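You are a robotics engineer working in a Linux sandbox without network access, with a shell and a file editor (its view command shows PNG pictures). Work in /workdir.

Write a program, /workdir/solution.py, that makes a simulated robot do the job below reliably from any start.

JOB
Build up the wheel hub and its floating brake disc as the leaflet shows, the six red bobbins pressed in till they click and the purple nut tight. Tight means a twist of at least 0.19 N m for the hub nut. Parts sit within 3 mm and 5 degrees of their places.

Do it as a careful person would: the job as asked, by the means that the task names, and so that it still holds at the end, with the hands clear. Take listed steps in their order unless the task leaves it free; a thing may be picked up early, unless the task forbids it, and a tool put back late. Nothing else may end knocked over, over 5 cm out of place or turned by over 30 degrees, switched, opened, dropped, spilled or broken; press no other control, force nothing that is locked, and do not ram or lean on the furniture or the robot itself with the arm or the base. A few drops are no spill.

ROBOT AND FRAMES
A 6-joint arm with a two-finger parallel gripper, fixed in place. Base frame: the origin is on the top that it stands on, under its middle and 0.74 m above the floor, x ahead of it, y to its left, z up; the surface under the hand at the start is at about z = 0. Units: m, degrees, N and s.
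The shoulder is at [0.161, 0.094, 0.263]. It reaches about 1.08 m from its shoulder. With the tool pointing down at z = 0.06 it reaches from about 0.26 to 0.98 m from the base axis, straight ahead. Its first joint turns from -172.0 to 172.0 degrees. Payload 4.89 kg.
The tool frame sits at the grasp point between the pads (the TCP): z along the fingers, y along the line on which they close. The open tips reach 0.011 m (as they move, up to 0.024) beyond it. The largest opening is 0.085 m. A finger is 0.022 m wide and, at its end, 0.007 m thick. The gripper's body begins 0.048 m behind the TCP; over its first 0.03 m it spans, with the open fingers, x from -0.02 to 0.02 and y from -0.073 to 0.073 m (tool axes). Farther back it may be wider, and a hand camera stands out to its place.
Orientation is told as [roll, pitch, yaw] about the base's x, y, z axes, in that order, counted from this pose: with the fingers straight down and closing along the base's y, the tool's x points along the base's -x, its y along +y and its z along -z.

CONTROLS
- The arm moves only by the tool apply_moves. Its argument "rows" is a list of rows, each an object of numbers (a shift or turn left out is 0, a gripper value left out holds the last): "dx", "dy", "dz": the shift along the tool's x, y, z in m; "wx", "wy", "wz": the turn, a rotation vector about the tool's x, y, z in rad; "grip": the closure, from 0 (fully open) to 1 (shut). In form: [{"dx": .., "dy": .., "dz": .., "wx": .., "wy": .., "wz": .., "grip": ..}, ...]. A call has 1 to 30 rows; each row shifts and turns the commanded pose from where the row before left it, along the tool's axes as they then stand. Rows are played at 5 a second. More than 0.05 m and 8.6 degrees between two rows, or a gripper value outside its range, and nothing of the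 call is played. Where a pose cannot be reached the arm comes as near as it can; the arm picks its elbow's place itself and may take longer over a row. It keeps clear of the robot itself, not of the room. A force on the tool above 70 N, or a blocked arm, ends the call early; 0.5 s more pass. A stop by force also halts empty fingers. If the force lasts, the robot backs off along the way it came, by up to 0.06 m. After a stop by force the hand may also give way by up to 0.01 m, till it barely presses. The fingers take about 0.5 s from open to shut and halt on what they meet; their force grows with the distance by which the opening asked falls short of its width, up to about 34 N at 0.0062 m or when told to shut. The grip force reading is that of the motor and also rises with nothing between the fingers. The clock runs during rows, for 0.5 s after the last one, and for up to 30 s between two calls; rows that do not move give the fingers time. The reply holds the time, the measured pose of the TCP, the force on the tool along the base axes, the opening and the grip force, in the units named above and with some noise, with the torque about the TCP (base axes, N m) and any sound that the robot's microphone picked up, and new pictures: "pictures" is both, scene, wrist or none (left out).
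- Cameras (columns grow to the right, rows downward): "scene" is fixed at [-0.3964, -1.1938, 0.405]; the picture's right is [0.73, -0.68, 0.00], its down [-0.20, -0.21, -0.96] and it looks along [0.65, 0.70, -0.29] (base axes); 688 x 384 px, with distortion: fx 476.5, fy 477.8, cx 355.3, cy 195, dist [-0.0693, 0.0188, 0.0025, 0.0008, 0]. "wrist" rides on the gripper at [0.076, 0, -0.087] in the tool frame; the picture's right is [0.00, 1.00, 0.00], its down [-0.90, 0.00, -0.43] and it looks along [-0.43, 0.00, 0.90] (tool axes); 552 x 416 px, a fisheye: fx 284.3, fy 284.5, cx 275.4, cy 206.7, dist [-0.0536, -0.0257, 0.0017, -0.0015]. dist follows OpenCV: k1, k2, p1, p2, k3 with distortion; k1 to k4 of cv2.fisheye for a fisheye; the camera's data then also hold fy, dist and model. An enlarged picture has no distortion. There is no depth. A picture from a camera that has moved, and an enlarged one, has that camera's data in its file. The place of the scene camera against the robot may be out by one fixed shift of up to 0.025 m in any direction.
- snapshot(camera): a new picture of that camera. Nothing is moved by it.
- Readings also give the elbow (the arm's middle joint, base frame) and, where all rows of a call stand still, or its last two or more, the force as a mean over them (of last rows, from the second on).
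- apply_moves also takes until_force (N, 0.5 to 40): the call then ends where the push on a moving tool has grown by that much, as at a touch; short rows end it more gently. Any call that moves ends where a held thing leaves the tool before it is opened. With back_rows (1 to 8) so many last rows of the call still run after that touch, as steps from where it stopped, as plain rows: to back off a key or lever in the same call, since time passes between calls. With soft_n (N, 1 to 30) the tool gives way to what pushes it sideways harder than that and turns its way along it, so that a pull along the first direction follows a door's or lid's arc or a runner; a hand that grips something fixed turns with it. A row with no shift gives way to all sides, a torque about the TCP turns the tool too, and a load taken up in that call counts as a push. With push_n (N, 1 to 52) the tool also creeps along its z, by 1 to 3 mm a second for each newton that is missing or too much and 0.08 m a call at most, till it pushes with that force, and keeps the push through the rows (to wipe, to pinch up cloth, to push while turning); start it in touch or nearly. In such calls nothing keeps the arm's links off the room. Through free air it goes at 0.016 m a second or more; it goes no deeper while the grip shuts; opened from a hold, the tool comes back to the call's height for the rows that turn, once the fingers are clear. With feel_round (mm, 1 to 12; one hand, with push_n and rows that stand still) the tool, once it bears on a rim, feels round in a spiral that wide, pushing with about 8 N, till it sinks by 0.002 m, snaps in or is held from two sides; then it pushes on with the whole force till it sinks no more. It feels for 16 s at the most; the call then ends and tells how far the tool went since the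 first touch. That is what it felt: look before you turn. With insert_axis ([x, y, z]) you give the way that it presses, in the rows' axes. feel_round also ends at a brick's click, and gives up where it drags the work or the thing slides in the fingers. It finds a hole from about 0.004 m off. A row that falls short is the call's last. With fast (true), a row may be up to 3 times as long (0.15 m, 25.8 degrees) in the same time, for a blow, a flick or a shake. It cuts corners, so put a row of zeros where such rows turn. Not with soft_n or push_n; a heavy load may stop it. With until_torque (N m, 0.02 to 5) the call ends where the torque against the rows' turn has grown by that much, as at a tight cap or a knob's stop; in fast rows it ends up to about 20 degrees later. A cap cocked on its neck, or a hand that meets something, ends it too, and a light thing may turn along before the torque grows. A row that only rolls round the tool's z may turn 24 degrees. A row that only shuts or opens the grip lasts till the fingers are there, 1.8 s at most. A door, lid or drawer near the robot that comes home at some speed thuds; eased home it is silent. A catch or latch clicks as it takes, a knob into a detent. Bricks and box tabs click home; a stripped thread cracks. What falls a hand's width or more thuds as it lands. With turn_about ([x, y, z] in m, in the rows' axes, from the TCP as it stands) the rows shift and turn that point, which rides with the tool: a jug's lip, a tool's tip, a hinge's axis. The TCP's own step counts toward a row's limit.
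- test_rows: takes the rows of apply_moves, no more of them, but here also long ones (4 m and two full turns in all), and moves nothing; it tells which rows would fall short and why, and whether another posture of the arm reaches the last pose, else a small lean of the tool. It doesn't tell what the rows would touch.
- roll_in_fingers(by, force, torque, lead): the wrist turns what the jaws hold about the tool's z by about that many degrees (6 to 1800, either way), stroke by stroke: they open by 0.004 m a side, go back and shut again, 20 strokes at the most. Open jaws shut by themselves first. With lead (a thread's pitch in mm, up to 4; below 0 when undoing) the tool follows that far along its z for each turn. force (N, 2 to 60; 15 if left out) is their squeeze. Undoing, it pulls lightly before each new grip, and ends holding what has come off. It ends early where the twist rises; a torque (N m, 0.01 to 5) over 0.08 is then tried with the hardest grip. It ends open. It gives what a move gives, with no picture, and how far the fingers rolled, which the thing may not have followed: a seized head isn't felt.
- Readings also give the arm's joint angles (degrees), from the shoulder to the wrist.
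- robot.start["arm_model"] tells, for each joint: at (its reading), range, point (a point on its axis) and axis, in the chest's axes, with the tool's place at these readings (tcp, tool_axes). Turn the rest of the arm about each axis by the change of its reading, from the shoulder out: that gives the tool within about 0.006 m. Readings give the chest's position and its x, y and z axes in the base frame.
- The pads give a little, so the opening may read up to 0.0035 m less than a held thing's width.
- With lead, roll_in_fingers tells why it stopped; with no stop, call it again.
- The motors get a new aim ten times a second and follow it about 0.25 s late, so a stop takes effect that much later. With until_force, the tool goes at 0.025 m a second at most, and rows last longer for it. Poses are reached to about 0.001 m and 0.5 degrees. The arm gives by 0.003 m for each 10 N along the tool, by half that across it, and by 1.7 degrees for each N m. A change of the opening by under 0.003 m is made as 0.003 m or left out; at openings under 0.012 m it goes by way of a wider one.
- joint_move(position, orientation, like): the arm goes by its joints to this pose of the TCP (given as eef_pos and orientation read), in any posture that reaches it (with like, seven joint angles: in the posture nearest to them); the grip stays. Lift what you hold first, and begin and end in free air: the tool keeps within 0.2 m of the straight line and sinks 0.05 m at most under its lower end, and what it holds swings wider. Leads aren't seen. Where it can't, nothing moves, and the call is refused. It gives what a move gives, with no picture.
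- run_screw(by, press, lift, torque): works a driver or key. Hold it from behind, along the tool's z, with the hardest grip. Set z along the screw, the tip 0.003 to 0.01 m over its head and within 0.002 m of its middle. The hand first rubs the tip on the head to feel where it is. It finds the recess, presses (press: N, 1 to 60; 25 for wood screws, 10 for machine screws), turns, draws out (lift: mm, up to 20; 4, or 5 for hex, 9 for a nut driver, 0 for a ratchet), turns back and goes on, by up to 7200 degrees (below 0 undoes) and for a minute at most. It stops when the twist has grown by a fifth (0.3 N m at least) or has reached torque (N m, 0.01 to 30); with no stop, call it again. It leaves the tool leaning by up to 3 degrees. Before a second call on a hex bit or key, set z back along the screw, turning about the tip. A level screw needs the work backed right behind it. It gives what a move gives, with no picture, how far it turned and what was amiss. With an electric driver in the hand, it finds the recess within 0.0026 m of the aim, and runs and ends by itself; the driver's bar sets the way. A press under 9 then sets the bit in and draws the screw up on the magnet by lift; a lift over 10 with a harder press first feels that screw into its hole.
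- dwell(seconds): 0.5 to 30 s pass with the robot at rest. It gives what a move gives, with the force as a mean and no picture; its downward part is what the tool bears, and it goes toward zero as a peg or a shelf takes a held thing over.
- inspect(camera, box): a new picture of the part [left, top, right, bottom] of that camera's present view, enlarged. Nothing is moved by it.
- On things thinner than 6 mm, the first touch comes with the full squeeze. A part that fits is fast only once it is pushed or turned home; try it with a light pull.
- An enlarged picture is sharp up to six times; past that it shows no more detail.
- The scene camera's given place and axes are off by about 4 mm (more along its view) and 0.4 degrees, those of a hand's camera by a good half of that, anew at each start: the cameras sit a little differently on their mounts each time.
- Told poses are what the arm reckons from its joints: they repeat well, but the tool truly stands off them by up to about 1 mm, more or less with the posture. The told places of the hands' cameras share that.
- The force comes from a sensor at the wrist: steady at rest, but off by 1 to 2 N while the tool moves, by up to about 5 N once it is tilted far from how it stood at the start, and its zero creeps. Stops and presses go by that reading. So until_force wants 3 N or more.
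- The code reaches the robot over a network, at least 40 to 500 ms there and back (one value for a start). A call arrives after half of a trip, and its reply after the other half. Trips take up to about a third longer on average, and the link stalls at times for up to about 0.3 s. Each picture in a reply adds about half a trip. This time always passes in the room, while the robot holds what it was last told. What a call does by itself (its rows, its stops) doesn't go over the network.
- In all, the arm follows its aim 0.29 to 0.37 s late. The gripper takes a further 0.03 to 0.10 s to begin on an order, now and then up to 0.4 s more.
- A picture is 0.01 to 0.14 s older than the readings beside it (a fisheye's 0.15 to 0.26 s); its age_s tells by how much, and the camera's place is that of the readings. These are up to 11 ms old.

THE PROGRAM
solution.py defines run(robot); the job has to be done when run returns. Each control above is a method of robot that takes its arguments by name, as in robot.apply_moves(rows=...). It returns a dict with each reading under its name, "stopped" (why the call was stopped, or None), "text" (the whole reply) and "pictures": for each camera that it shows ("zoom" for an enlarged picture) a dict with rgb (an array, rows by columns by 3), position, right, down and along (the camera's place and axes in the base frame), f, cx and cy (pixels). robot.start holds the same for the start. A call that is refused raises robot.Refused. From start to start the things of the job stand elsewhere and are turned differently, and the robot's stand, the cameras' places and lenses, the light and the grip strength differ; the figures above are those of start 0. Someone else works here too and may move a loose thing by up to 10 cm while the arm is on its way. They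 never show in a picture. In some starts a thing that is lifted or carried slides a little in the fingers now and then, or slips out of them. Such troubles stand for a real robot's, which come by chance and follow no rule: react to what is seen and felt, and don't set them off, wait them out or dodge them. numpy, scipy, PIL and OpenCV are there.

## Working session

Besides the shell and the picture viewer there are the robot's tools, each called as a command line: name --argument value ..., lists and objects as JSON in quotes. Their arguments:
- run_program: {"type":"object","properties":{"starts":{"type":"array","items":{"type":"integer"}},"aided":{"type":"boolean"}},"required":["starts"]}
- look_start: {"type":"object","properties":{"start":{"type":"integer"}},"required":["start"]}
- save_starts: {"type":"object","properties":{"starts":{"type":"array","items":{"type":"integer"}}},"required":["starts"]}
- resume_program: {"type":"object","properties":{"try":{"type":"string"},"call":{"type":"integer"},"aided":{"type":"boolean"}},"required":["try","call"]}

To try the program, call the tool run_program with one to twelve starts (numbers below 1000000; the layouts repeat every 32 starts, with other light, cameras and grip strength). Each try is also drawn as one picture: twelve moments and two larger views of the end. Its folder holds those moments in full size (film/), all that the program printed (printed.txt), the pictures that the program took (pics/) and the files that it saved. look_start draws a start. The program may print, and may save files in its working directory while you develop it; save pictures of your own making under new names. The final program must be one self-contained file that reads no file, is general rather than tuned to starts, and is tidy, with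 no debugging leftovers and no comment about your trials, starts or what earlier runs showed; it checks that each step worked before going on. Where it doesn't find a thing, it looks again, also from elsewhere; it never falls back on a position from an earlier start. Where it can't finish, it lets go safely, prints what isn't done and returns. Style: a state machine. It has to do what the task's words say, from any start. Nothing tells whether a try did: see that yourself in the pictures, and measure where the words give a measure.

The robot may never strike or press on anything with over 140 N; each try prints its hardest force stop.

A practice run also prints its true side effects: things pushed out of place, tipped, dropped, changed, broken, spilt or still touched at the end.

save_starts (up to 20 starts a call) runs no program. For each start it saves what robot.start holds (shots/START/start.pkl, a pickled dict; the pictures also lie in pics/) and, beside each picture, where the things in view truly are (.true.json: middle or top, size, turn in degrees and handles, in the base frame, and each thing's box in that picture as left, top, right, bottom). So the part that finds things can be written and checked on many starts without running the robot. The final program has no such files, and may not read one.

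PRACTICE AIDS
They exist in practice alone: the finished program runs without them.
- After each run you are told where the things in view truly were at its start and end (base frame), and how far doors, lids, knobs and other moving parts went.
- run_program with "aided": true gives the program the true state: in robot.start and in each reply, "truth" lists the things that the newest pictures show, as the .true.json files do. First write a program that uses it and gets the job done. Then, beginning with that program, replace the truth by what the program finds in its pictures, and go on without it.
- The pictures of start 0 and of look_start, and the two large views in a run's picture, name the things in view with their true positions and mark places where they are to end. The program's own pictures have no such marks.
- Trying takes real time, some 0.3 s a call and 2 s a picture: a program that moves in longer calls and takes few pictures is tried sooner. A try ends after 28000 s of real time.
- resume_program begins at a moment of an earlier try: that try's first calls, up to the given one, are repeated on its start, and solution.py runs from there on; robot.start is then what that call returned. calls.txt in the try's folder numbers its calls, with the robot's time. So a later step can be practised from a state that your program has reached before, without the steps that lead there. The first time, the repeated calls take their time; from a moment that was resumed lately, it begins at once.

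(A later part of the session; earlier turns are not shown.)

run_program --starts '[332,333,334,335,336,337,338,339,340,341]'

```text
start 332: the program ran to its end; ended at 1316 s after 623 calls; force stops 0; side effects: none; picture: runs/043_start332/film.png
truly, at the start (base frame, m): disc carrier middle [0.265, -0.687, 0.01], turned -57.0 degrees; floating brake disc middle [0.238, -0.167, 0.024], turned -110.0 degrees; toothed ring middle [0.004, -0.538, 0.005], turned 82.0 degrees; wheel bearing middle [0.437, -0.914, 0.005], turned -80.0 degrees; bearing spacer middle [0.274, -0.84, 0.008], turned -175.0 degrees; wheel bearing middle [0.118, -0.743, 0.005], turned -171.0 degrees; disc bobbin middle [0.194, -0.389, 0.01], turned -141.0 degrees; disc bobbin middle [0.19, -0.563, 0.01], turned 96.0 degrees; disc bobbin middle [0.188, -0.511, 0.01], turned 128.0 degrees; disc bobbin middle [0.396, -0.544, 0.01], turned -81.0 degrees; disc bobbin middle [0.045, -0.606, 0.01], turned -175.0 degrees; disc bobbin middle [0.208, -0.351, 0.01], turned 1.0 degrees; hub nut middle [0.087, -0.886, 0.006], turned 43.0 degrees; bobbin board middle [0.13, -0.46, 0.009], turned -90.0 degrees; leaflet middle [0.525, -0.491, 0.133], turned -90.0 degrees
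truly, at the end (base frame, m): disc carrier middle [0.28, -0.46, 0.046], turned -90.0 degrees; floating brake disc middle [0.28, -0.46, 0.043], turned 29.0 degrees; toothed ring middle [0.28, -0.46, 0.06], turned 88.0 degrees; wheel bearing middle [0.28, -0.46, 0.094], turned -81.0 degrees; bearing spacer middle [0.28, -0.46, 0.082], turned -176.0 degrees; wheel bearing middle [0.28, -0.46, 0.069], turned -171.0 degrees; disc bobbin middle [0.28, -0.397, 0.045], turned -141.0 degrees; disc bobbin middle [0.225, -0.491, 0.045], turned 95.0 degrees; disc bobbin middle [0.28, -0.523, 0.045], turned 81.0 degrees; disc bobbin middle [0.334, -0.492, 0.045], turned -81.0 degrees; disc bobbin middle [0.226, -0.428, 0.045], turned -165.0 degrees; disc bobbin middle [0.335, -0.429, 0.045], turned 1.0 degrees; hub nut middle [0.28, -0.46, 0.106], turned 44.0 degrees; leaflet middle [0.525, -0.491, 0.133], turned -90.0 degrees; bobbin board middle [0.13, -0.46, 0.009], turned -90.0 degrees; disc rest middle [0.238, -0.168, 0.011], turned -118.0 degrees
The hub is built up: all six bobbins have clicked and the nut is tight.

start 333: the program ran to its end; ended at 1165 s after 576 calls; force stops 0; side effects: none; picture: runs/043_start333/film.png
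truly, at the start (base frame, m): disc carrier middle [0.368, -0.713, 0.01], turned -89.0 degrees; floating brake disc middle [0.321, -0.167, 0.024], turned -81.0 degrees; toothed ring middle [0.142, -0.693, 0.005], turned 57.0 degrees; wheel bearing middle [0.142, -0.845, 0.005], turned -178.0 degrees; bearing spacer middle [0.378, -0.892, 0.008], turned 175.0 degrees; wheel bearing middle [0.25, -0.923, 0.005], turned -77.0 degrees; disc bobbin middle [0.107, -0.376, 0.01], turned 97.0 degrees; disc bobbin middle [0.131, -0.567, 0.01], turned -119.0 degrees; disc bobbin middle [0.246, -0.683, 0.01], turned 155.0 degrees; disc bobbin middle [0.439, -0.532, 0.01], turned -104.0 degrees; disc bobbin middle [0.393, -0.576, 0.01], turned 168.0 degrees; disc bobbin middle [0.235, -0.568, 0.01], turned -164.0 degrees; hub nut middle [0.492, -0.883, 0.006], turned -42.0 degrees
truly, at the end (base frame, m): disc carrier middle [0.33, -0.46, 0.046], turned -90.0 degrees; floating brake disc middle [0.331, -0.46, 0.043], turned -150.0 degrees; toothed ring middle [0.33, -0.46, 0.06], turned 66.0 degrees; wheel bearing middle [0.33, -0.46, 0.069], turned -180.0 degrees; bearing spacer middle [0.33, -0.46, 0.082], turned 175.0 degrees; wheel bearing middle [0.33, -0.46, 0.094], turned -79.0 degrees; disc bobbin middle [0.385, -0.429, 0.045], turned 96.0 degrees; disc bobbin middle [0.276, -0.428, 0.045], turned -121.0 degrees; disc bobbin middle [0.33, -0.523, 0.045], turned 156.0 degrees; disc bobbin middle [0.331, -0.397, 0.045], turned -104.0 degrees; disc bobbin middle [0.385, -0.492, 0.045], turned 156.0 degrees; disc bobbin middle [0.275, -0.491, 0.045], turned -165.0 degrees; hub nut middle [0.33, -0.46, 0.106], turned -26.0 degrees; leaflet middle [0.584, -0.471, 0.133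], turned -91.0 degrees; bobbin board middle [0.18, -0.46, 0.009], turned -90.0 degrees; disc rest middle [0.321, -0.167, 0.011], turned -89.0 degrees
The hub is built up: all six bobbins have clicked and the nut is tight.

start 334: the program ran to its end; ended at 1148 s after 568 calls; force stops 0; side effects: none; picture: runs/043_start334/film.png
truly, at the start (base frame, m): disc carrier middle [0.058, 0.683, 0.01], turned 105.0 degrees; floating brake disc middle [0.244, 0.175, 0.024], turned 78.0 degrees; toothed ring middle [0.325, 0.678, 0.005], turned 163.0 degrees; wheel bearing middle [0.09, 0.898, 0.005], turned 94.0 degrees; bearing spacer middle [0.367, 0.539, 0.008], turned -55.0 degrees; wheel bearing middle [0.291, 0.814, 0.005], turned 5.0 degrees; disc bobbin middle [0.207, 0.576, 0.01], turned -5.0 degrees; disc bobbin middle [0.212, 0.694, 0.01], turned 10.0 degrees; disc bobbin middle [0.202, 0.734, 0.01], turned -173.0 degrees; disc bobbin middle [-0.005, 0.471, 0.01], turned 117.0 degrees; disc bobbin middle [0.062, 0.563, 0.01], turned -129.0 degrees; disc bobbin middle [0.246, 0.65, 0.01], turned 88.0 degrees; hub nut middle [0.007, 0.91, 0.006], turned 18.0 degrees; bobbin board middle [0.27, 0.46, 0.009], turned 90.0 degrees; disc rest middle [0.244, 0.175, 0.011], turned 70.0 degrees
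truly, at the end (base frame, m): disc carrier middle [0.12, 0.46, 0.046], turned 90.0 degrees; floating brake disc middle [0.12, 0.46, 0.043], turned 90.0 degrees; toothed ring middle [0.12, 0.46, 0.06], turned 159.0 degrees; wheel bearing middle [0.12, 0.46, 0.094], turned 93.0 degrees; bearing spacer middle [0.12, 0.46, 0.082], turned -55.0 degrees; wheel bearing middle [0.12, 0.46, 0.069], turned 3.0 degrees; disc bobbin middle [0.12, 0.523, 0.046], turned 10.0 degrees; disc bobbin middle [0.065, 0.492, 0.046], turned 9.0 degrees; disc bobbin middle [0.175, 0.429, 0.046], turned 158.0 degrees; disc bobbin middle [0.12, 0.397, 0.046], turned 117.0 degrees; disc bobbin middle [0.065, 0.429, 0.046], turned -144.0 degrees; disc bobbin middle [0.175, 0.492, 0.046], turned 104.0 degrees; hub nut middle [0.12, 0.46, 0.106], turned 17.0 degrees; bobbin board middle [0.27, 0.46, 0.009], turned 90.0 degrees; disc rest middle [0.244, 0.175, 0.011], turned 70.0 degrees; leaflet middle [-0.139, 0.46, 0.133], turned 90.0 degrees
The hub is built up: all six bobbins have clicked and the nut is tight.

start 335: the program ran to its end; ended at 1393 s after 651 calls; force stops 0; side effects: none; picture: runs/043_start335/film.png
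truly, at the start (base frame, m): disc carrier middle [0.322, -0.553, 0.01], turned 143.0 degrees; floating brake disc middle [0.256, -0.141, 0.024], turned -90.0 degrees; toothed ring middle [0.438, -0.403, 0.005], turned 105.0 degrees; wheel bearing middle [0.49, -0.853, 0.005], turned 106.0 degrees; bearing spacer middle [0.288, -0.875, 0.008], turned 166.0 degrees; wheel bearing middle [0.323, -0.735, 0.005], turned -8.0 degrees; disc bobbin middle [0.32, -0.301, 0.01], turned 59.0 degrees; disc bobbin middle [0.04, -0.387, 0.01], turned -130.0 degrees; disc bobbin middle [0.437, -0.33, 0.01], turned 103.0 degrees; disc bobbin middle [0.263, -0.34, 0.018], turned 160.0 degrees; disc bobbin middle [0.33, -0.674, 0.01], turned 155.0 degrees; disc bobbin middle [0.252, -0.677, 0.01], turned 11.0 degrees; hub nut middle [0.04, -0.681, 0.006], turned -60.0 degrees; leaflet middle [0.589, -0.41, 0.133], turned -90.0 degrees; bobbin board middle [0.18, -0.41, 0.009], turned -90.0 degrees
truly, at the end (base frame, m): disc carrier middle [0.33, -0.41, 0.046], turned 150.0 degrees; floating brake disc middle [0.33, -0.41, 0.043], turned -150.0 degrees; toothed ring middle [0.33, -0.41, 0.06], turned 106.0 degrees; wheel bearing middle [0.33, -0.41, 0.094], turned 105.0 degrees; bearing spacer middle [0.33, -0.41, 0.082], turned 168.0 degrees; wheel bearing middle [0.33, -0.41, 0.069], turned -9.0 degrees; disc bobbin middle [0.33, -0.347, 0.045], turned 89.0 degrees; disc bobbin middle [0.276, -0.378, 0.045], turned -100.0 degrees; disc bobbin middle [0.385, -0.442, 0.045], turned 103.0 degrees; disc bobbin middle [0.385, -0.379, 0.045], turned 160.0 degrees; disc bobbin middle [0.33, -0.473, 0.045], turned 149.0 degrees; disc bobbin middle [0.275, -0.441, 0.045], turned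 11.0 degrees; hub nut middle [0.33, -0.41, 0.106], turned -62.0 degrees; leaflet middle [0.589, -0.41, 0.133], turned -90.0 degrees; bobbin board middle [0.18, -0.41, 0.009], turned -90.0 degrees; disc rest middle [0.255, -0.141, 0.011], turned -98.0 degrees
The hub is built up: all six bobbins have clicked and the nut is tight.

start 336: the program ran to its end; ended at 1381 s after 620 calls; force stops 0; side effects: none; picture: runs/043_start336/film.png
truly, at the start (base frame, m): disc carrier middle [0.346, -0.607, 0.01], turned -74.0 degrees; floating brake disc middle [0.293, -0.129, 0.024], turned -103.0 degrees; toothed ring middle [0.143, -0.553, 0.005], turned -70.0 degrees; wheel bearing middle [0.011, -0.638, 0.005], turned -9.0 degrees; bearing spacer middle [0.259, -0.465, 0.008], turned 89.0 degrees; wheel bearing middle [0.111, -0.718, 0.005], turned -95.0 degrees; disc bobbin middle [0.372, -0.297, 0.01], turned 1.0 degrees; disc bobbin middle [0.19, -0.678, 0.01], turned -138.0 degrees; disc bobbin middle [0.179, -0.359, 0.01], turned 154.0 degrees; disc bobbin middle [0.402, -0.453, 0.01], turned 64.0 degrees; disc bobbin middle [0.079, -0.536, 0.01], turned 127.0 degrees; disc bobbin middle [0.228, -0.567, 0.01], turned 98.0 degrees; hub nut middle [0.574, -0.751, 0.006], turned -36.0 degrees; leaflet middle [0.539, -0.36, 0.133], turned -90.0 degrees; bobbin board middle [0.13, -0.36, 0.009], turned -90.0 degrees
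truly, at the end (base frame, m): disc carrier middle [0.28, -0.36, 0.046], turned -90.0 degrees; floating brake disc middle [0.28, -0.36, 0.043], turned -90.0 degrees; toothed ring middle [0.28, -0.36, 0.06], turned -74.0 degrees; wheel bearing middle [0.28, -0.36, 0.069], turned -9.0 degrees; bearing spacer middle [0.28, -0.36, 0.082], turned 92.0 degrees; wheel bearing middle [0.28, -0.36, 0.094], turned -93.0 degrees; disc bobbin middle [0.28, -0.423, 0.045], turned 44.0 degrees; disc bobbin middle [0.335, -0.329, 0.045], turned -138.0 degrees; disc bobbin middle [0.28, -0.297, 0.045], turned 153.0 degrees; disc bobbin middle [0.335, -0.392, 0.045], turned 77.0 degrees; disc bobbin middle [0.225, -0.329, 0.045], turned 127.0 degrees; disc bobbin middle [0.225, -0.392, 0.045], turned 112.0 degrees; hub nut middle [0.28, -0.36, 0.106], turned -27.0 degrees; leaflet middle [0.539, -0.36, 0.133], turned -90.0 degrees; bobbin board middle [0.13, -0.36, 0.009], turned -90.0 degrees; disc rest middle [0.294, -0.129, 0.011], turned -111.0 degrees
Hitch in examine: the bobbin is not where it was seen
The hub is built up: all six bobbins have clicked and the nut is tight.

start 337: the program ran to its end; ended at 1362 s after 622 calls; force stops 0; side effects: none; picture: runs/043_start337/film.png
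truly, at the start (base frame, m): disc carrier middle [0.379, -0.799, 0.01], turned 160.0 degrees; floating brake disc middle [0.264, -0.118, 0.024], turned -67.0 degrees; toothed ring middle [0.409, -0.652, 0.005], turned -8.0 degrees; wheel bearing middle [0.083, -0.686, 0.005], turned 167.0 degrees; bearing spacer middle [0.084, -0.474, 0.008], turned -95.0 degrees; wheel bearing middle [0.157, -0.595, 0.005], turned -102.0 degrees; disc bobbin middle [0.27, -0.392, 0.018], turned 132.0 degrees; disc bobbin middle [0.358, -0.579, 0.01], turned 28.0 degrees; disc bobbin middle [0.289, -0.549, 0.01], turned -50.0 degrees; disc bobbin middle [0.031, -0.621, 0.01], turned 28.0 degrees; disc bobbin middle [0.252, -0.621, 0.01], turned 122.0 degrees; disc bobbin middle [0.27, -0.502, 0.01], turned -103.0 degrees; hub nut middle [0.562, -0.678, 0.006], turned -11.0 degrees; leaflet middle [0.589, -0.41, 0.133], turned -90.0 degrees; disc rest middle [0.264, -0.118, 0.011], turned -75.0 degrees; bobbin board middle [0.18, -0.41, 0.009], turned -90.0 degrees
truly, at the end (base frame, m): disc carrier middle [0.33, -0.41, 0.046], turned 150.0 degrees; floating brake disc middle [0.33, -0.41, 0.043], turned -149.0 degrees; toothed ring middle [0.33, -0.41, 0.06], turned -2.0 degrees; wheel bearing middle [0.33, -0.41, 0.094], turned 167.0 degrees; bearing spacer middle [0.33, -0.41, 0.082], turned -95.0 degrees; wheel bearing middle [0.33, -0.41, 0.069], turned -104.0 degrees; disc bobbin middle [0.33, -0.347, 0.045], turned 133.0 degrees; disc bobbin middle [0.331, -0.473, 0.045], turned 13.0 degrees; disc bobbin middle [0.385, -0.441, 0.045], turned -93.0 degrees; disc bobbin middle [0.275, -0.379, 0.045], turned 44.0 degrees; disc bobbin middle [0.276, -0.442, 0.045],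 turned 119.0 degrees; disc bobbin middle [0.384, -0.378, 0.045], turned -102.0 degrees; hub nut middle [0.33, -0.41, 0.106], turned -1.0 degrees; bobbin board middle [0.18, -0.41, 0.009], turned -90.0 degrees; disc rest middle [0.264, -0.118, 0.011], turned -75.0 degrees
Hitch in examine: the bobbin is not where it was seen
The hub is built up: all six bobbins have clicked and the nut is tight.

start 338: the program ran to its end; ended at 1757 s after 761 calls; force stops 0; side effects: none; picture: runs/043_start338/film.png
truly, at the start (base frame, m): disc carrier middle [0.323, -0.607, 0.01], turned -88.0 degrees; floating brake disc middle [0.314, -0.166, 0.024], turned -99.0 degrees; toothed ring middle [0.011, -0.411, 0.005], turned 114.0 degrees; wheel bearing middle [0.082, -0.703, 0.005], turned 118.0 degrees; bearing spacer middle [0.412, -0.867, 0.008], turned -140.0 degrees; wheel bearing middle [0.182, -0.73, 0.005], turned -150.0 degrees; disc bobbin middle [0.392, -0.411, 0.01], turned 53.0 degrees; disc bobbin middle [0.222, -0.626, 0.01], turned -101.0 degrees; disc bobbin middle [0.313, -0.355, 0.018], turned 157.0 degrees; disc bobbin middle [0.221, -0.524, 0.01], turned 124.0 degrees; disc bobbin middle [0.16, -0.572, 0.01], turned -76.0 degrees; disc bobbin middle [0.098, -0.241, 0.01], turned 134.0 degrees; hub nut middle [0.502, -0.71, 0.006], turned -68.0 degrees; leaflet middle [0.539, -0.41, 0.133], turned -90.0 degrees; bobbin board middle [0.13, -0.41, 0.009], turned -90.0 degrees; disc rest middle [0.314, -0.166, 0.011], turned -107.0 degrees
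truly, at the end (base frame, m): disc carrier middle [0.28, -0.41, 0.046], turned -90.0 degrees; floating brake disc middle [0.28, -0.41, 0.043], turned -150.0 degrees; toothed ring middle [0.28, -0.41, 0.06], turned 106.0 degrees; wheel bearing middle [0.28, -0.41, 0.094], turned 119.0 degrees; bearing spacer middle [0.28, -0.41, 0.082], turned -140.0 degrees; wheel bearing middle [0.28, -0.41, 0.069], turned -150.0 degrees; disc bobbin middle [0.335, -0.379, 0.045], turned 53.0 degrees; disc bobbin middle [0.334, -0.442, 0.045], turned -47.0 degrees; disc bobbin middle [0.28, -0.347, 0.045], turned 101.0 degrees; disc bobbin middle [0.226, -0.378, 0.045], turned 125.0 degrees; disc bobbin middle [0.225, -0.441, 0.045], turned -61.0 degrees; disc bobbin middle [0.28, -0.473, 0.045], turned 148.0 degrees; hub nut middle [0.28, -0.41, 0.106], turned -56.0 degrees; bobbin board middle [0.13, -0.41, 0.009], turned -90.0 degrees
Hitch in carry: the brake disc has turned in the fingers
Hitch in examine: the bobbin is not where it was seen
The hub is built up: all six bobbins have clicked and the nut is tight.

start 339: the program ran to its end; ended at 731 s after 310 calls; force stops 0; side effects: none; picture: runs/043_start339/film.png
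truly, at the start (base frame, m): disc carrier middle [0.724, -0.256, 0.01], turned 136.0 degrees; floating brake disc middle [0.3, 0.099, 0.024], turned -40.0 degrees; toothed ring middle [0.84, -0.074, 0.005], turned -122.0 degrees; wheel bearing middle [0.419, -0.435, 0.005], turned -50.0 degrees; bearing spacer middle [0.735, -0.454, 0.008], turned -33.0 degrees; wheel bearing middle [0.935, -0.184, 0.005], turned 148.0 degrees; disc bobbin middle [0.34, -0.363, 0.01], turned -7.0 degrees; disc bobbin middle [0.584, -0.273, 0.01], turned 89.0 degrees; disc bobbin middle [0.38, -0.029, 0.01], turned -173.0 degrees; disc bobbin middle [0.605, -0.206, 0.01], turned -16.0 degrees; disc bobbin middle [0.635, -0.444, 0.01], turned -74.0 degrees; disc bobbin middle [0.672, -0.162, 0.01], turned 71.0 degrees; hub nut middle [0.832, -0.384, 0.006], turned -76.0 degrees; leaflet middle [0.616, 0.099, 0.133], turned -45.0 degrees; disc rest middle [0.3, 0.099, 0.011], turned -48.0 degrees
truly, at the end (base frame, m): disc carrier middle [0.507, -0.159, 0.086], turned 151.0 degrees; floating brake disc middle [0.3, 0.099, 0.024], turned -40.0 degrees; toothed ring middle [0.84, -0.074, 0.005], turned -122.0 degrees; wheel bearing middle [0.419, -0.435, 0.005], turned -50.0 degrees; bearing spacer middle [0.735, -0.454, 0.008], turned -33.0 degrees; wheel bearing middle [0.935, -0.184, 0.005], turned 148.0 degrees; disc bobbin middle [0.34, -0.363, 0.01], turned -7.0 degrees; disc bobbin middle [0.584, -0.273, 0.01], turned 89.0 degrees; disc bobbin middle [0.38, -0.029, 0.01], turned -173.0 degrees; disc bobbin middle [0.608, -0.353, 0.01], turned -16.0 degrees; disc bobbin middle [0.635, -0.444, 0.01], turned -74.0 degrees; disc bobbin middle [0.672, -0.162, 0.01], turned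 71.0 degrees; hub nut middle [0.832, -0.384, 0.006], turned -76.0 degrees; leaflet middle [0.616, 0.099, 0.133], turned -45.0 degrees; bobbin board middle [0.417, -0.233, 0.009], turned -45.0 degrees; disc rest middle [0.3, 0.099, 0.011], turned -48.0 degrees
Hitch in carry: the carrier slipped out of the fingers
Hitch in examine: the carrier is not where it was seen
Hitch in search: no carrier is to be seen
Hitch in search: no carrier is to be seen
Hitch in search: no carrier is to be seen
Hitch in search: no carrier is to be seen
Hitch in search: no carrier is to be seen
Not finished: no carrier is to be seen. Not fitted: carrier, brake disc, bobbin, bobbin, bobbin, bobbin, bobbin, bobbin, toothed ring, bearing, spacer, bearing, nut.

start 340: the program ran to its end; ended at 1670 s after 762 calls; force stops 0; side effects: none; picture: runs/043_start340/film.png
truly, at the start (base frame, m): disc carrier middle [0.357, -0.62, 0.01], turned -90.0 degrees; floating brake disc middle [0.297, -0.135, 0.024], turned -81.0 degrees; toothed ring middle [0.06, -0.454, 0.005], turned 120.0 degrees; wheel bearing middle [0.115, -0.708, 0.005], turned 95.0 degrees; bearing spacer middle [0.316, -0.86, 0.008], turned -53.0 degrees; wheel bearing middle [0.35, -0.749, 0.005], turned 150.0 degrees; disc bobbin middle [0.397, -0.502, 0.01], turned -26.0 degrees; disc bobbin middle [0.1, -0.39, 0.01], turned 179.0 degrees; disc bobbin middle [0.274, -0.36, 0.018], turned -4.0 degrees; disc bobbin middle [0.44, -0.226, 0.01], turned -48.0 degrees; disc bobbin middle [0.213, -0.594, 0.01], turned -130.0 degrees; disc bobbin middle [0.261, -0.525, 0.01], turned 150.0 degrees; hub nut middle [0.436, -0.764, 0.006], turned 78.0 degrees; leaflet middle [0.589, -0.41, 0.133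], turned -90.0 degrees; disc rest middle [0.297, -0.135, 0.011], turned -89.0 degrees
truly, at the end (base frame, m): disc carrier middle [0.33, -0.41, 0.046], turned -90.0 degrees; floating brake disc middle [0.33, -0.41, 0.043], turned -30.0 degrees; toothed ring middle [0.33, -0.41, 0.06], turned 123.0 degrees; wheel bearing middle [0.33, -0.41, 0.094], turned 107.0 degrees; bearing spacer middle [0.33, -0.41, 0.082], turned -53.0 degrees; wheel bearing middle [0.33, -0.41, 0.069], turned 150.0 degrees; disc bobbin middle [0.33, -0.473, 0.045], turned -27.0 degrees; disc bobbin middle [0.276, -0.378, 0.045], turned 178.0 degrees; disc bobbin middle [0.385, -0.379, 0.045], turned -5.0 degrees; disc bobbin middle [0.33, -0.347, 0.045], turned -48.0 degrees; disc bobbin middle [0.275, -0.441, 0.045], turned -131.0 degrees; disc bobbin middle [0.385, -0.442, 0.045], turned 150.0 degrees; hub nut middle [0.33, -0.41, 0.106], turned 81.0 degrees; leaflet middle [0.589, -0.41, 0.133], turned -90.0 degrees; bobbin board middle [0.18, -0.41, 0.009], turned -90.0 degrees; disc rest middle [0.298, -0.135, 0.011], turned -89.0 degrees
Hitch in examine: the toothed ring is not where it was seen
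Hitch in approach: there is no way to take the toothed ring
Hitch in approach: there is no way to take the toothed ring
The hub is built up: all six bobbins have clicked and the nut is tight.

start 341: the program ran to its end; ended at 1334 s after 641 calls; force stops 0; side effects: none; picture: runs/043_start341/film.png
truly, at the start (base frame, m): disc carrier middle [0.379, -0.675, 0.01], turned -85.0 degrees; floating brake disc middle [0.253, -0.157, 0.024], turned -106.0 degrees; toothed ring middle [0.263, -0.884, 0.005], turned 124.0 degrees; wheel bearing middle [0.132, -0.644, 0.005], turned 91.0 degrees; bearing spacer middle [0.437, -0.879, 0.008], turned -103.0 degrees; wheel bearing middle [0.35, -0.82, 0.005], turned -90.0 degrees; disc bobbin middle [0.026, -0.511, 0.01], turned 174.0 degrees; disc bobbin middle [0.348, -0.569, 0.01], turned -100.0 degrees; disc bobbin middle [0.446, -0.553, 0.01], turned -161.0 degrees; disc bobbin middle [0.156, -0.76, 0.01], turned 138.0 degrees; disc bobbin middle [0.26, -0.571, 0.01], turned 118.0 degrees; disc bobbin middle [0.468, -0.815, 0.01], turned -4.0 degrees; hub nut middle [0.563, -0.791, 0.006], turned 22.0 degrees; bobbin board middle [0.18, -0.46, 0.009], turned -90.0 degrees; disc rest middle [0.253, -0.157, 0.011], turned -114.0 degrees
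truly, at the end (base frame, m): disc carrier middle [0.33, -0.46, 0.046], turned -90.0 degrees; floating brake disc middle [0.33, -0.46, 0.043], turned 30.0 degrees; toothed ring middle [0.33, -0.46, 0.06], turned 124.0 degrees; wheel bearing middle [0.33, -0.46, 0.069], turned 91.0 degrees; bearing spacer middle [0.33, -0.46, 0.082], turned -102.0 degrees; wheel bearing middle [0.33, -0.46, 0.094], turned -91.0 degrees; disc bobbin middle [0.33, -0.397, 0.045], turned 174.0 degrees; disc bobbin middle [0.33, -0.523, 0.045], turned -101.0 degrees; disc bobbin middle [0.385, -0.492, 0.045], turned -162.0 degrees; disc bobbin middle [0.275, -0.492, 0.045], turned -177.0 degrees; disc bobbin middle [0.276, -0.429, 0.045], turned -75.0 degrees; disc bobbin middle [0.385, -0.429, 0.045], turned 10.0 degrees; hub nut middle [0.33, -0.46, 0.106], turned 33.0 degrees; leaflet middle [0.589, -0.46, 0.133], turned -90.0 degrees; bobbin board middle [0.18, -0.46, 0.009], turned -90.0 degrees; disc rest middle [0.253, -0.157, 0.011], turned -114.0 degrees
Hitch in carry: the bobbin slipped out of the fingers
The hub is built up: all six bobbins have clicked and the nut is tight.
```

View /workdir/runs/043_start339/film.png

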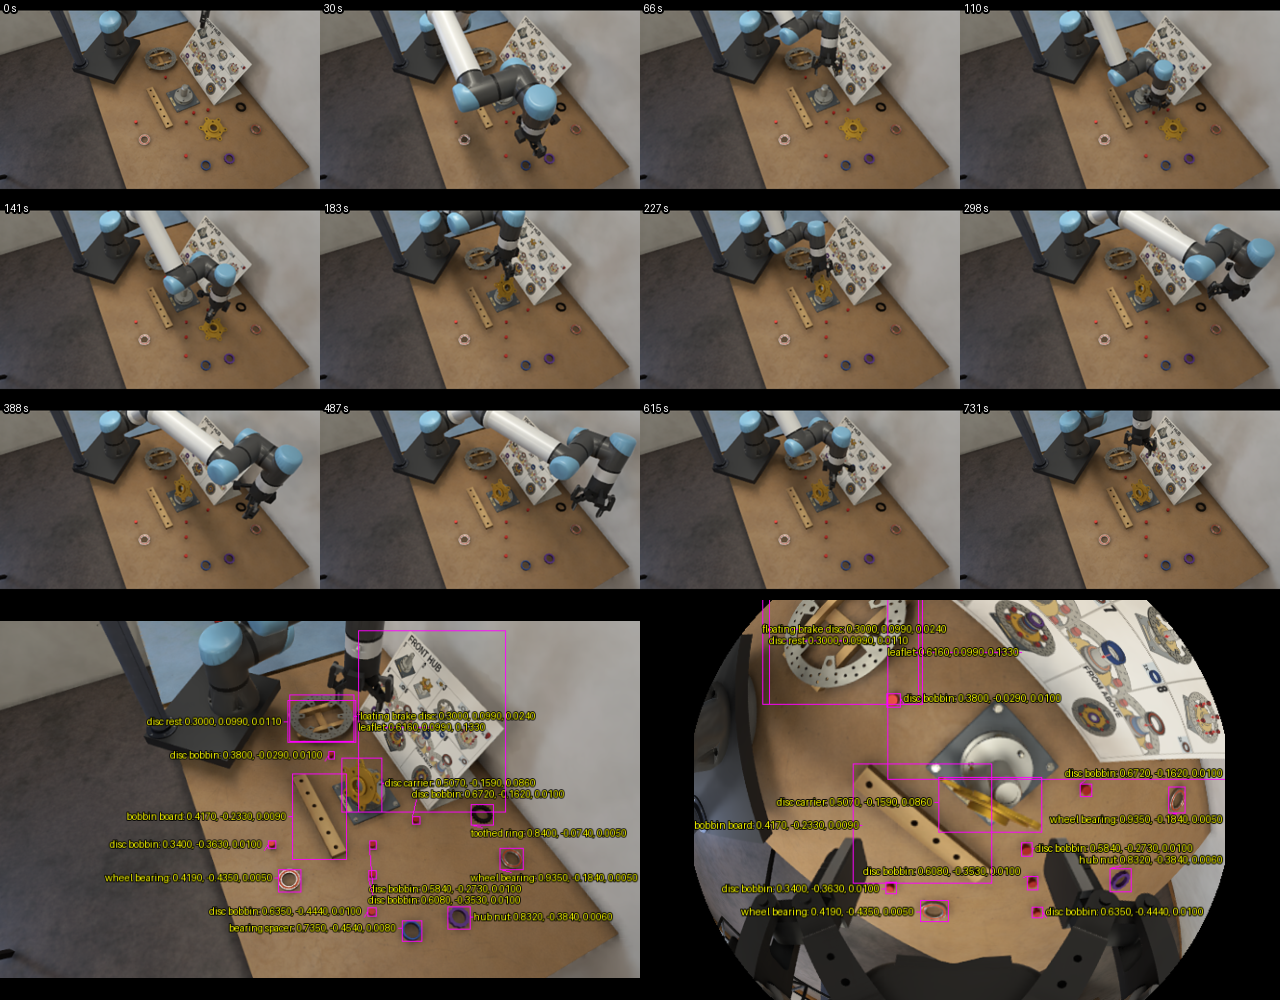

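```bash
cd /workdir; ls runs/043_start339; ls runs/043_start339/pics | wc -l; cat runs/043_start339/calls.txt | cut -c1-170 | sed -n 1,140p
```

```text
calls.txt
film
film.png
pics
printed.txt
solution.py
184
1 0.1 s test_rows
2 3.5 s apply_moves
3 3.6 s test_rows
4 6.2 s apply_moves
5 6.3 s snapshot
6 7.1 s test_rows
7 13.7 s apply_moves
8 13.8 s snapshot
9 14.1 s test_rows
10 17.7 s apply_moves
11 17.8 s snapshot
12 18.3 s test_rows
13 21.9 s apply_moves
14 22.0 s snapshot
15 22.5 s test_rows
16 25.7 s apply_moves
17 25.8 s snapshot
18 26.1 s test_rows
19 29.8 s apply_moves
20 30.0 s snapshot
21 30.3 s test_rows
22 34.2 s apply_moves
23 34.4 s snapshot
24 40.0 s test_rows
25 44.4 s apply_moves
26 44.5 s inspect
27 44.8 s test_rows
28 50.4 s apply_moves
29 50.5 s inspect
30 50.8 s test_rows
31 57.6 s apply_moves
32 59.8 s apply_moves
33 59.9 s inspect
34 60.1 s test_rows
35 65.7 s apply_moves
36 65.8 s inspect
37 66.1 s test_rows
38 72.9 s apply_moves
39 73.0 s inspect
40 92.9 s test_rows
41 96.5 s apply_moves
42 96.6 s inspect
43 96.9 s test_rows
44 103.3 s apply_moves
45 103.4 s inspect
46 105.7 s test_rows
47 107.1 s apply_moves
48 109.5 s apply_moves
49 109.6 s inspect
50 113.2 s apply_moves
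51 114.3 s apply_moves
52 116.9 s apply_moves
53 117.1 s test_rows
54 121.5 s apply_moves
55 121.6 s inspect
56 124.9 s apply_moves
57 127.9 s apply_moves
58 129.1 s apply_moves
59 131.1 s apply_moves
60 131.3 s test_rows
61 134.1 s apply_moves
62 135.5 s apply_moves
63 135.7 s inspect
64 135.9 s test_rows
65 140.5 s apply_moves
66 140.6 s inspect
67 141.3 s test_rows
68 142.5 s apply_moves
69 144.5 s apply_moves
70 144.6 s inspect
71 148.3 s apply_moves
72 149.8 s apply_moves
73 151.1 s apply_moves
74 152.5 s apply_moves
75 154.4 s apply_moves
76 157.0 s apply_moves
77 157.3 s test_rows
78 161.8 s apply_moves
79 163.4 s dwell
80 167.8 s apply_moves
81 168.1 s test_rows
82 172.1 s apply_moves
83 173.7 s apply_moves
84 173.8 s snapshot
85 174.2 s test_rows
86 178.6 s apply_moves
87 178.7 s snapshot
88 179.2 s test_rows
89 182.8 s apply_moves
90 182.9 s snapshot
91 183.2 s test_rows
92 186.4 s apply_moves
93 186.5 s snapshot
94 186.8 s test_rows
95 190.8 s apply_moves
96 190.9 s snapshot
97 191.2 s test_rows
98 195.0 s apply_moves
99 195.1 s snapshot
100 212.1 s test_rows
101 216.5 s apply_moves
102 216.6 s inspect
103 217.0 s test_rows
104 222.8 s apply_moves
105 222.9 s inspect
106 226.5 s test_rows
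107 229.3 s apply_moves
108 229.6 s inspect
109 229.9 s test_rows
110 234.5 s apply_moves
111 234.6 s inspect
112 238.1 s test_rows
113 242.7 s apply_moves
114 242.8 s inspect
115 248.0 s test_rows
116 254.8 s apply_moves
117 259.9 s apply_moves
118 260.1 s snapshot
119 260.5 s test_rows
120 264.5 s apply_moves
121 264.6 s snapshot
122 265.1 s test_rows
123 268.9 s apply_moves
124 269.0 s snapshot
125 269.4 s test_rows
126 272.6 s apply_moves
127 272.7 s snapshot
128 273.0 s test_rows
129 276.8 s apply_moves
130 276.9 s snapshot
131 277.2 s test_rows
132 280.9 s apply_moves
133 281.0 s snapshot
134 297.6 s test_rows
135 301.8 s apply_moves
136 301.9 s inspect
137 302.2 s test_rows
138 306.7 s apply_moves
139 306.9 s inspect
140 310.4 s test_rows
```

```bash
cd /workdir && wc -l my/src/*; sed -n 1,420p my/src/i_assembly.py
```

```text
   116 my/src/a_geometry.py
   191 my/src/b_shapes.py
   112 my/src/c_robot.py
   342 my/src/d_vision.py
   167 my/src/e_find.py
   501 my/src/g_plan.py
   127 my/src/h_arm.py
   504 my/src/i_assembly.py
  2060 total
# ---------------------------------------------------------------------------------------------
# The job, as a state machine
# ---------------------------------------------------------------------------------------------

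OVERVIEW = [(-0.2, 0.23), (0.08, 0.26), (0.02, -0.03), (-0.2, -0.06), (-0.18, -0.36), (0.15, -0.35)]   # from the hub
IN_HAND = np.array([3 * MM, 1 * MM, 1.5 * MM, 1.5, 4, 4])   # play of a held part: y is the closing line, z its axis
LAST_CHECKS = {CARRIER: (16 * MM,), DISC: (11 * MM, 6 * MM), BOBBIN: (15.5 * MM, 10.5 * MM)}    # heights over the seat
MOST_TRIES = 24             # at one step of the leaflet
MOST_HITCHES = 7
NUT_TORQUE, NUT_PITCH = 0.3, 1.5


def around(point, radius):
    return point + radius * np.vstack([np.eye(3), -np.eye(3)])


class Assembly:
    """Each state is a method that does one step, checks it and gives the next state."""

    def __init__(self, robot):
        self.robot, self.arm = robot, Arm(robot)
        self.bench, self.calibrated = None, False
        self.overviews, self.clues, self.shunned = [], [], []
        self.part, self.fitting, self.errand = None, False, None
        self.berth, self.way_out, self.goal, self.grip_views = None, None, None, []
        self.tries = self.hitches = 0
        self.trouble = None

    def run(self):
        state = self.seek_hub
        while state:
            try:
                state = state()
            except (Hitch, self.robot.Refused) as hitch:
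                print(f"Hitch in {state.__name__}: {hitch}")
                self.hitches += 1
                self.trouble = hitch
                if state == self.withdraw:
                    state = self.report
                elif self.hitches >= MOST_HITCHES:
                    state = self.withdraw
                else:
                    state = self.recover if self.bench else self.seek_hub

    # States: getting to know the bench

    def seek_hub(self):
        """Goes high over the table, to the side where the fixed camera shows the work, and finds the hub jig."""
        arm, seen = self.arm, spot_carrier(View(self.robot.start["pictures"]["scene"]))
        azimuth = heading(arm.tool.p if seen is None else seen) + (0, 20, -20)[self.hitches % 3]
        arm.travel(next(filter(arm.reaches, high_ways(arm.aim, azimuth)), [arm.aim]))
        for out, yaw in itertools.product((0.42, 0.52), (0, 50, -50, 100, -100)):
            lookout = Pose(out * bearing_to(azimuth) + 0.36 * Z, tool_axes(azimuth + yaw))
            if arm.reaches([lookout]):
                arm.travel([lookout])
                hub = find_hub([arm.wide_look()], 0.55 * bearing_to(azimuth))
                if hub:
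                    self.bench = Bench(hub, {LEAFLET: hub @ Pose(0.14 * X), BOARD: hub @ Pose(-0.15 * X)})
                    return self.survey
        raise Hitch("the hub jig is not to be seen")

    def survey(self):
        """Looks over the whole table, each time from other sides."""
        bench, before = self.bench, self.overviews
        self.overviews = []
        for index, (x, y) in enumerate(OVERVIEW):
            taken = [view.tool for view in before[index:index + 1]]
            if self.go_to_view(bench.hub((x, y, 0)), 0.08, 0.4, (20, 6, 34), taken):
                self.overviews.append(self.arm.wide_look())
        if not self.overviews:
            raise Hitch("there is no way to look over the table")
        self.find_furniture()
        return self.take_stock if self.calibrated else self.calibrate

    def calibrate(self):
        """Finds the hub jig exactly, and with it how the camera sits on the hand."""
        bench, views = self.bench, []
        for slants in ((44, 34), (6, 16), (44, 34), (6, 16), (26, 16)):
            if self.go_to_view(bench.hub(0.04 * Z), 0.06, 0.26, slants, [view.tool for view in views]):
                views.append(self.arm.close_look(bench.hub(HUB.outline[:, :3])))
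        rough, _ = fit_shape(self.overviews, HUB, bench.hub, ON_A_LEVEL, windows=(6, 4, 2))
        hub, share = gauge_hub(views, rough, self.arm.mount)
        if len(views) < 3 or share < 0.45:
            raise Hitch("the hub jig did not show clearly")
        bench.hub, self.calibrated = hub, True
        self.find_furniture()
        return self.take_stock

    def take_stock(self):
        bench, views = self.bench, self.overviews
        known, bench.parts = bench.loose(), bench.fitted()
        clear, doubtful = find_loose_parts(views, bench, Counter(LEAFLET_ORDER[len(bench.parts):]))
        for found in clear:
            same = [part for part in known if part.shape is found.shape and part.examined
                    and level_distance(part.middle, found.middle) < 6 * MM]
            bench.parts.append(same[0] if same and same[0] not in bench.parts else found)
        lost = [part for part in known
                if all(level_distance(part.middle, other.middle) > 0.015 for other in bench.loose(part.shape))]
        self.clues = lost + doubtful
        for disc in bench.loose(DISC):
            if DISC_REST not in bench.furniture:
                bench.furniture[DISC_REST] = find_disc_rest(views, disc.pose)[0]
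        return self.choose

    # States: one part

    def choose(self):
        """Takes the leaflet's next part, or first one that the disc would cover."""
        bench, shape = self.bench, self.bench.next_shape
        if shape is None:
            return self.withdraw
        if not bench.loose(shape):
            return self.search
        crowding = [part for part in bench.loose()
                    if shape in (CARRIER, DISC) and part.shape not in (CARRIER, DISC) and bench.crowds_hub(part)]
        self.part = min(crowding or bench.loose(shape), key=lambda part: bench.from_hub(part.middle))
        self.fitting = not crowding
        return self.examine

    def search(self):
        """Looks closely at the places where the next part may be, as the look over the table has not shown it."""
        bench, shape = self.bench, self.bench.next_shape
        for part in self.suspects(shape):
            if self.measure(part) and all(math.dist(part.middle, other.middle) > 6 * MM for other in bench.parts):
                bench.parts.append(part)
                return self.choose
        raise Hitch(f"no {shape.name} is to be seen")

    def examine(self):
        self.count_try()
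        if not self.measure(self.part):
            self.bench.blanks.append(Part(self.part.shape, self.part.pose))
            raise Hitch(f"the {self.part.shape.name} is not where it was seen")
        if self.fitting and self.bench.is_seated(self.part):
            return {BOBBIN: self.press, NUT: self.tighten}.get(self.part.shape, self.accept)
        return self.approach

    def approach(self):
        """Goes to the best grasp from which the part can be fitted, or else laid out better."""
        arm, bench, part = self.arm, self.bench, self.part
        spots = bench.free_spots(part)
        if part.pose.tilt > 40:
            errands = [Errand(part, spots), Errand(part, spots, righting=False)]
        else:
            errands = [Errand(part)] * self.fitting + [Errand(part, spots)]
        errands += {DISC: [Towing(part)], BOBBIN: [Dragging(part)]}.get(part.shape, [])
        room = Room(bench, part)
        for errand in errands:
            for berth in itertools.islice(errand.grasps(room, arm.aim), 6):
                if self.go_to(berth.hover, berth.opening, then=[berth.tool]):
                    self.errand, self.berth = errand, berth
                    return self.pick
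        neighbours = sorted((other for other in bench.loose() if other is not part),
                            key=lambda other: math.dist(other.middle, part.middle) - other.shape.radius)
        for other in neighbours[:3]:
            if any(next(errand.grasps(Room(bench, part, other), arm.aim), None) for errand in errands):
                if not other.examined and other.shape is BOBBIN and self.measure(other):
                    return self.approach
                self.part, self.fitting = other, False
                return self.examine
        raise Hitch(f"there is no way to take the {part.shape.name}")

    def pick(self):
        arm, part, berth, errand = self.arm, self.part, self.berth, self.errand
        room, tip = Room(self.bench, part), tip_reach(part.shape.width) * Z
        centre = berth.tool(tip) if part.shape is DISC else part.middle
        view = arm.close_look(around(centre, part.shape.radius + 8 * MM))
        pose, share = refit([view], part.shape, part.pose, ON_A_LEVEL * [1, 1, 0, 0, 0, 0.1], room.solids)
        if share < GOOD_FIT or pose.distance_to(part.pose) > 3 * MM:
            raise Hitch(f"the {part.shape.name} is no longer where it was")
        tool, part.pose = berth.tool.shifted(pose.p - part.pose.p), pose
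        arm.align(tool.shifted(berth.back), tip, 1 * MM)
        arm.feel_to(tool, tip, 5)
        if math.dist(arm.tool(tip), tool(tip)) < 2.5 * MM:
            arm.align(tool, tip, 0.7 * MM)
            arm.set_opening(0)
            load = errand.load(arm.tool)
            path = errand.way_out(room, load) or errand.way_out(room, errand.load(tool))
            if path and abs(arm.opening - part.shape.width + 1 * MM) < errand.width_play:
                arm.load, self.way_out = load, path
                return {Towing: self.tow, Dragging: self.drag}.get(type(errand), self.lift)
            arm.set_opening(berth.opening)
        arm.travel([berth.hover])
        part.examined = False
        raise Hitch(f"the fingers did not get hold of the {part.shape.name}")

    def lift(self):
        self.arm.travel(self.way_out)
        return self.carry

    def tow(self):
        """Brings the disc onto a prop, where the fingers can reach past its rim. If they lose it, it only settles."""
        arm, load = self.arm, self.arm.load
        try:
            arm.travel(self.way_out)
            arm.play([load.tipped(arm.aim, -a) for a in np.arange(0.5, TOWING_TILT - 2, 0.5)], until_force=4)
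        except Hitch as hitch:
            print(f"Towing ended early: {hitch}")
        if arm.load:
            self.let_go_here(load)
        else:
            self.back_off()
        return self.examine

    def drag(self):
        self.arm.travel(self.way_out)
        self.leave_beneath()
        return self.examine

    def carry(self):
        """Brings the part over its goal and sees how it then sits in the fingers."""
        arm, room = self.arm, Room(self.bench, self.part)
        for _ in range(3):
            for self.goal, self.berth in itertools.islice(self.errand.placings(room, arm.load, arm.aim), 8):
                if self.go_to(self.berth.hover, then=[self.berth.tool]):
                    break
            else:
                raise Hitch(f"there is no way to put the {self.part.shape.name} down")
            if not self.check_grip():
                return self.lower if self.errand.spots is None else self.park
        raise Hitch(f"the {self.part.shape.name} keeps shifting in the fingers")

    def lower(self):
        """Lowers the part into its place by feel. A bobbin is only let go once it is well inside its hole."""
        arm, part, goal, load = self.arm, self.part, self.goal, self.arm.load
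        degrees = 0.5 if part.shape in (CARRIER, DISC) else 2.0

        def over(height):
            return load.tool_for(goal.shifted(height * Z)), load.grip.p

        arm.align(*over(self.berth.back[2]), (0.9 if part.shape in (BOBBIN, DISC) else 0.45) * MM, degrees)
        for index, height in enumerate(LAST_CHECKS.get(part.shape, ())):
            self.slide_down(*over(height))
            if index == 0 and part.shape is not CARRIER:
                goal = self.sight(goal)
            arm.align(*over(height), (1 if part.shape is CARRIER else 0.45) * MM, degrees)
        if self.slide_down(*over(5.5 * MM)):
            self.slide_down(*over(-1.5 * MM), force=5, pace=0.7 * MM, slack=4 * MM)
        part.pose, part.examined = arm.tool @ load.grip, part.shape is BOBBIN
        if part.shape is not BOBBIN:
            self.let_go()
            return self.examine
        if part.pose.p[2] > goal.p[2] + 3.6 * MM:
            arm.travel([self.berth.hover])
            self.count_try()
            return self.carry
        self.let_go()
        part.pose = goal
        return self.press

    def park(self):
        """Sets the part down on the table, or goes for another spot if something is in the way."""
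        if self.touch_down():
            self.let_go()
            return self.choose
        self.arm.travel([self.berth.hover])
        self.errand.spots = [spot for spot in self.errand.spots if level_distance(spot, self.goal.p) > 0.02]
        return self.carry

    def press(self):
        """Presses a bobbin with the shut fingertips, harder and harder until it clicks."""
        arm, part = self.arm, self.part
        seat = min(self.bench.seats(BOBBIN), key=part.pose.distance_to).shifted(-BOBBIN.travel * Z)
        head = np.r_[part.pose.p[:2], seat.p[2] + BOBBIN.height]
        room, here = Room(self.bench, part), posture(arm.aim).yaw
        tools = [Pose(head + tip_reach(0) * Z, tool_axes(yaw)) for yaw in range(0, 360, 15)]
        tools = [tool for tool in tools if posture(tool).strain < 0.8 and room.for_hand(tool, 0.03) > 4 * MM]
        for tool in sorted(tools, key=lambda tool: abs(posture(tool).yaw - here))[:4]:
            if self.go_to(tool.shifted(0.016 * Z), 0, then=[tool]):
                break
        else:
            raise Hitch("there is no way to press the bobbin")
        above, resting, arm.heard = arm.aim, arm.force[2], ""
        arm.align(above, tip_reach(0) * Z, 0.8 * MM)
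        arm.feel(-0.019 * Z, 4, pace=1.5 * MM)
        while "snap" not in arm.heard and arm.force[2] - resting < 48 and arm.aim.p[2] > tool.p[2] - 0.025:
            deeper = arm.aim.shifted(-9 / STIFFNESS * Z)
            arm.play([arm.aim.toward(deeper, 0.5)] + [deeper] * REST_ROWS)
        clicked = "snap" in arm.heard and arm.tool.p[2] < tool.p[2] + 2 * MM
        arm.travel([above])
        if clicked or self.measure(part) and self.bench.is_seated(part) and part.pose.p[2] < seat.p[2] + 0.6 * MM:
            return self.accept
        return self.examine

    def tighten(self):
        """Rolls the nut down in the fingers until it takes the torque, and sees that it has come down."""
        arm, part = self.arm, self.part
        home = self.bench.stack_top
        frames = [flat_pose([*home[:2], part.pose.p[2] + 4 * MM], yaw) for yaw in range(0, 360, 10)]
        tools = [grasp_tool(frame, 0, NUT.width) for frame in frames]
        tool = min(tools, key=lambda tool: abs(posture(tool).yaw - heading(home) + 15))
        if not self.go_to(tool.shifted(HOVER * Z), NUT.width + 0.014, then=[tool]):
            raise Hitch("there is no way to turn the nut")
        arm.feel_to(tool, 0 * Z, 5)
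        arm.align(tool, tip_reach(NUT.width) * Z, 0.6 * MM)
        for _ in range(3):
            stopped = arm.note(self.robot.roll_in_fingers(by=1800, force=15, torque=NUT_TORQUE, lead=NUT_PITCH))
            if stopped or arm.tool.p[2] < tool.p[2] - NUT.travel - 1 * MM:
                break
        arm.aim = arm.tool
        arm.travel([arm.aim.shifted(HOVER * Z)])
        part.pose = part.pose.shifted((arm.tool.p[2] - HOVER - tool.p[2]) * Z)
        if stopped and "torque" in stopped and self.measure(part) and part.pose.p[2] < home[2] + 2 * MM:
            return self.accept
        return self.examine

    def accept(self):
        self.part.fitted = True
        self.tries = self.hitches = 0
        return self.choose

    # States: trouble, and the end

    def recover(self):
        self.back_off()
        return self.survey

    def withdraw(self):
        """Leaves the hand empty, open and well clear of the work."""
        if self.bench:
            self.back_off()
            self.go_to_view(self.bench.hub(-0.08 * X), 0.05, 0.42, (25, 10))
        return self.report

    def report(self):
        left = LEAFLET_ORDER[len(self.bench.fitted()) if self.bench else 0:]
        if left:
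            print(f"Not finished: {self.trouble}. Not fitted: {', '.join(shape.name for shape in left)}.")
        else:
            print("The hub is built up: all six bobbins have clicked and the nut is tight.")

    # Steps that several states share

    def count_try(self):
        self.tries += 1
        if self.tries > MOST_TRIES:
            self.hitches = MOST_HITCHES
            raise Hitch(f"the {self.part.shape.name} would not go in place")

    def go_to(self, tool, opening=None, then=()):
        """Travels to a tool pose from which the poses in then are in reach. Gives whether it found a way."""
        arm = self.arm
        narrowest = arm.opening if arm.load else min(arm.opening, opening)
        room = Room(self.bench, arm.load and arm.load.part)
        for path in itertools.islice(room.routes(arm.aim, tool, narrowest, arm.load), 3):
            if arm.reaches(path[1:] + list(then)):
                if not arm.load:
                    arm.set_opening(narrowest)
                arm.travel(path[1:])
                if not arm.load:
                    arm.set_opening(opening)
                return True
        return False

    def go_to_view(self, target, radius, distance, slants, taken=(), subject=None):
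        """Goes where the camera shows a place well, shunning poses on the way to which the arm was once stopped."""
        options = Room(self.bench, subject).viewpoints(self.arm.aim, target, radius, distance, slants, taken)
        options = (tool for tool in options if all(tool.distance_to(other) > 0.08 for other in self.shunned))
        for tool in itertools.islice(options, 6):
            self.shunned.append(tool)
            arrived = self.go_to(tool, WIDE_OPEN)
            self.shunned.pop()
            if arrived:
                return True
        return False

    def find_furniture(self):
        bench = self.bench
        for shape, expected in list(bench.furniture.items()):
            near = flat_pose([*expected.p[:2], bench.level], expected.yaw)
            pose, share = find_furniture(self.overviews, shape, near, STAND)
            if share > GOOD_FIT:
                bench.furniture[shape] = pose

    def suspects(self, shape):
        """Guesses at a missing part: where it was or its colour showed, in its own place, or under the disc."""
        bench = self.bench
        yield from (part for part in self.clues if part.shape is shape)
        if shape is not BOBBIN:
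            yield Part(shape, bench.seats(shape)[0])
        for a in range(0, 360, 60) if bench.fitted(DISC) else ():
            if self.go_to_view(bench.hub(0.085 * bearing_to(a)), 0.01, 0.25, (50, 58, 42)):
                clear, doubtful = find_loose_parts([self.arm.wide_look()], bench, {shape: 2})
                yield from filter(bench.crowds_hub, clear + doubtful)

    def measure(self, part):
        """Finds a part's pose from two sides, and from more if those do not show it clearly. Gives whether it did."""
        bench, shape, views = self.bench, part.shape, []
        distance = 0.17 + max(0, shape.radius - 0.04) * 1.7
        slants = (42, 52, 30, 60) if shape is BOBBIN else (28, 42, 14)
        heights = bench.heights_at(part)
        places = [part.middle] + [np.r_[part.middle[:2], z] for z in heights if bench.on_spindle(part)]
        extent = np.vstack([around(place, shape.radius + 14 * MM) for place in places])
        part.examined = False
        for _ in range(3):
            if self.go_to_view(part.middle, shape.radius, distance, slants, [view.tool for view in views], part):
                views.append(self.arm.close_look(extent))
            if len(views) >= 2:
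                pose, share = recognise(views, shape, part.pose, heights, bench.solids(part))
                if share > GOOD_FIT:
                    part.pose, part.examined = flat_pose(pose.p, pose.yaw) if pose.tilt < 1.2 else pose, True
                    break
        return part.examined

    def check_grip(self, also=()):
        """Looks how the part sits in the fingers. Gives whether it has shifted much, and keeps the views."""
        arm, shape = self.arm, self.part.shape
        expected = arm.tool @ arm.load.grip
        centre = arm.tool(8 * MM * Z) if shape is DISC else expected(shape.height / 2 * Z)
        self.grip_views = [arm.close_look(np.vstack([around(centre, shape.radius + 8 * MM), *also]))]
        if shape is DISC:
            self.grip_views.append(arm.wide_look())
        across = unit(np.cross(arm.tool.R[:, 1], expected.axis))
        axes = np.array([across, np.cross(expected.axis, across), expected.axis]).T
        play = IN_HAND * [1, 1, 1, 1, 1, shape.period > 0]
        pose, share = refit(self.grip_views, shape, expected, play, self.bench.solids(self.part), axes)
        if share < GOOD_FIT:
            raise Hitch(f"the {shape.name} does not sit well in the fingers")
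        arm.load.grip = arm.tool.inverse() @ pose
        return pose.distance_to(expected) > 3 * MM or angle_between(pose.axis, expected.axis) > 3
```

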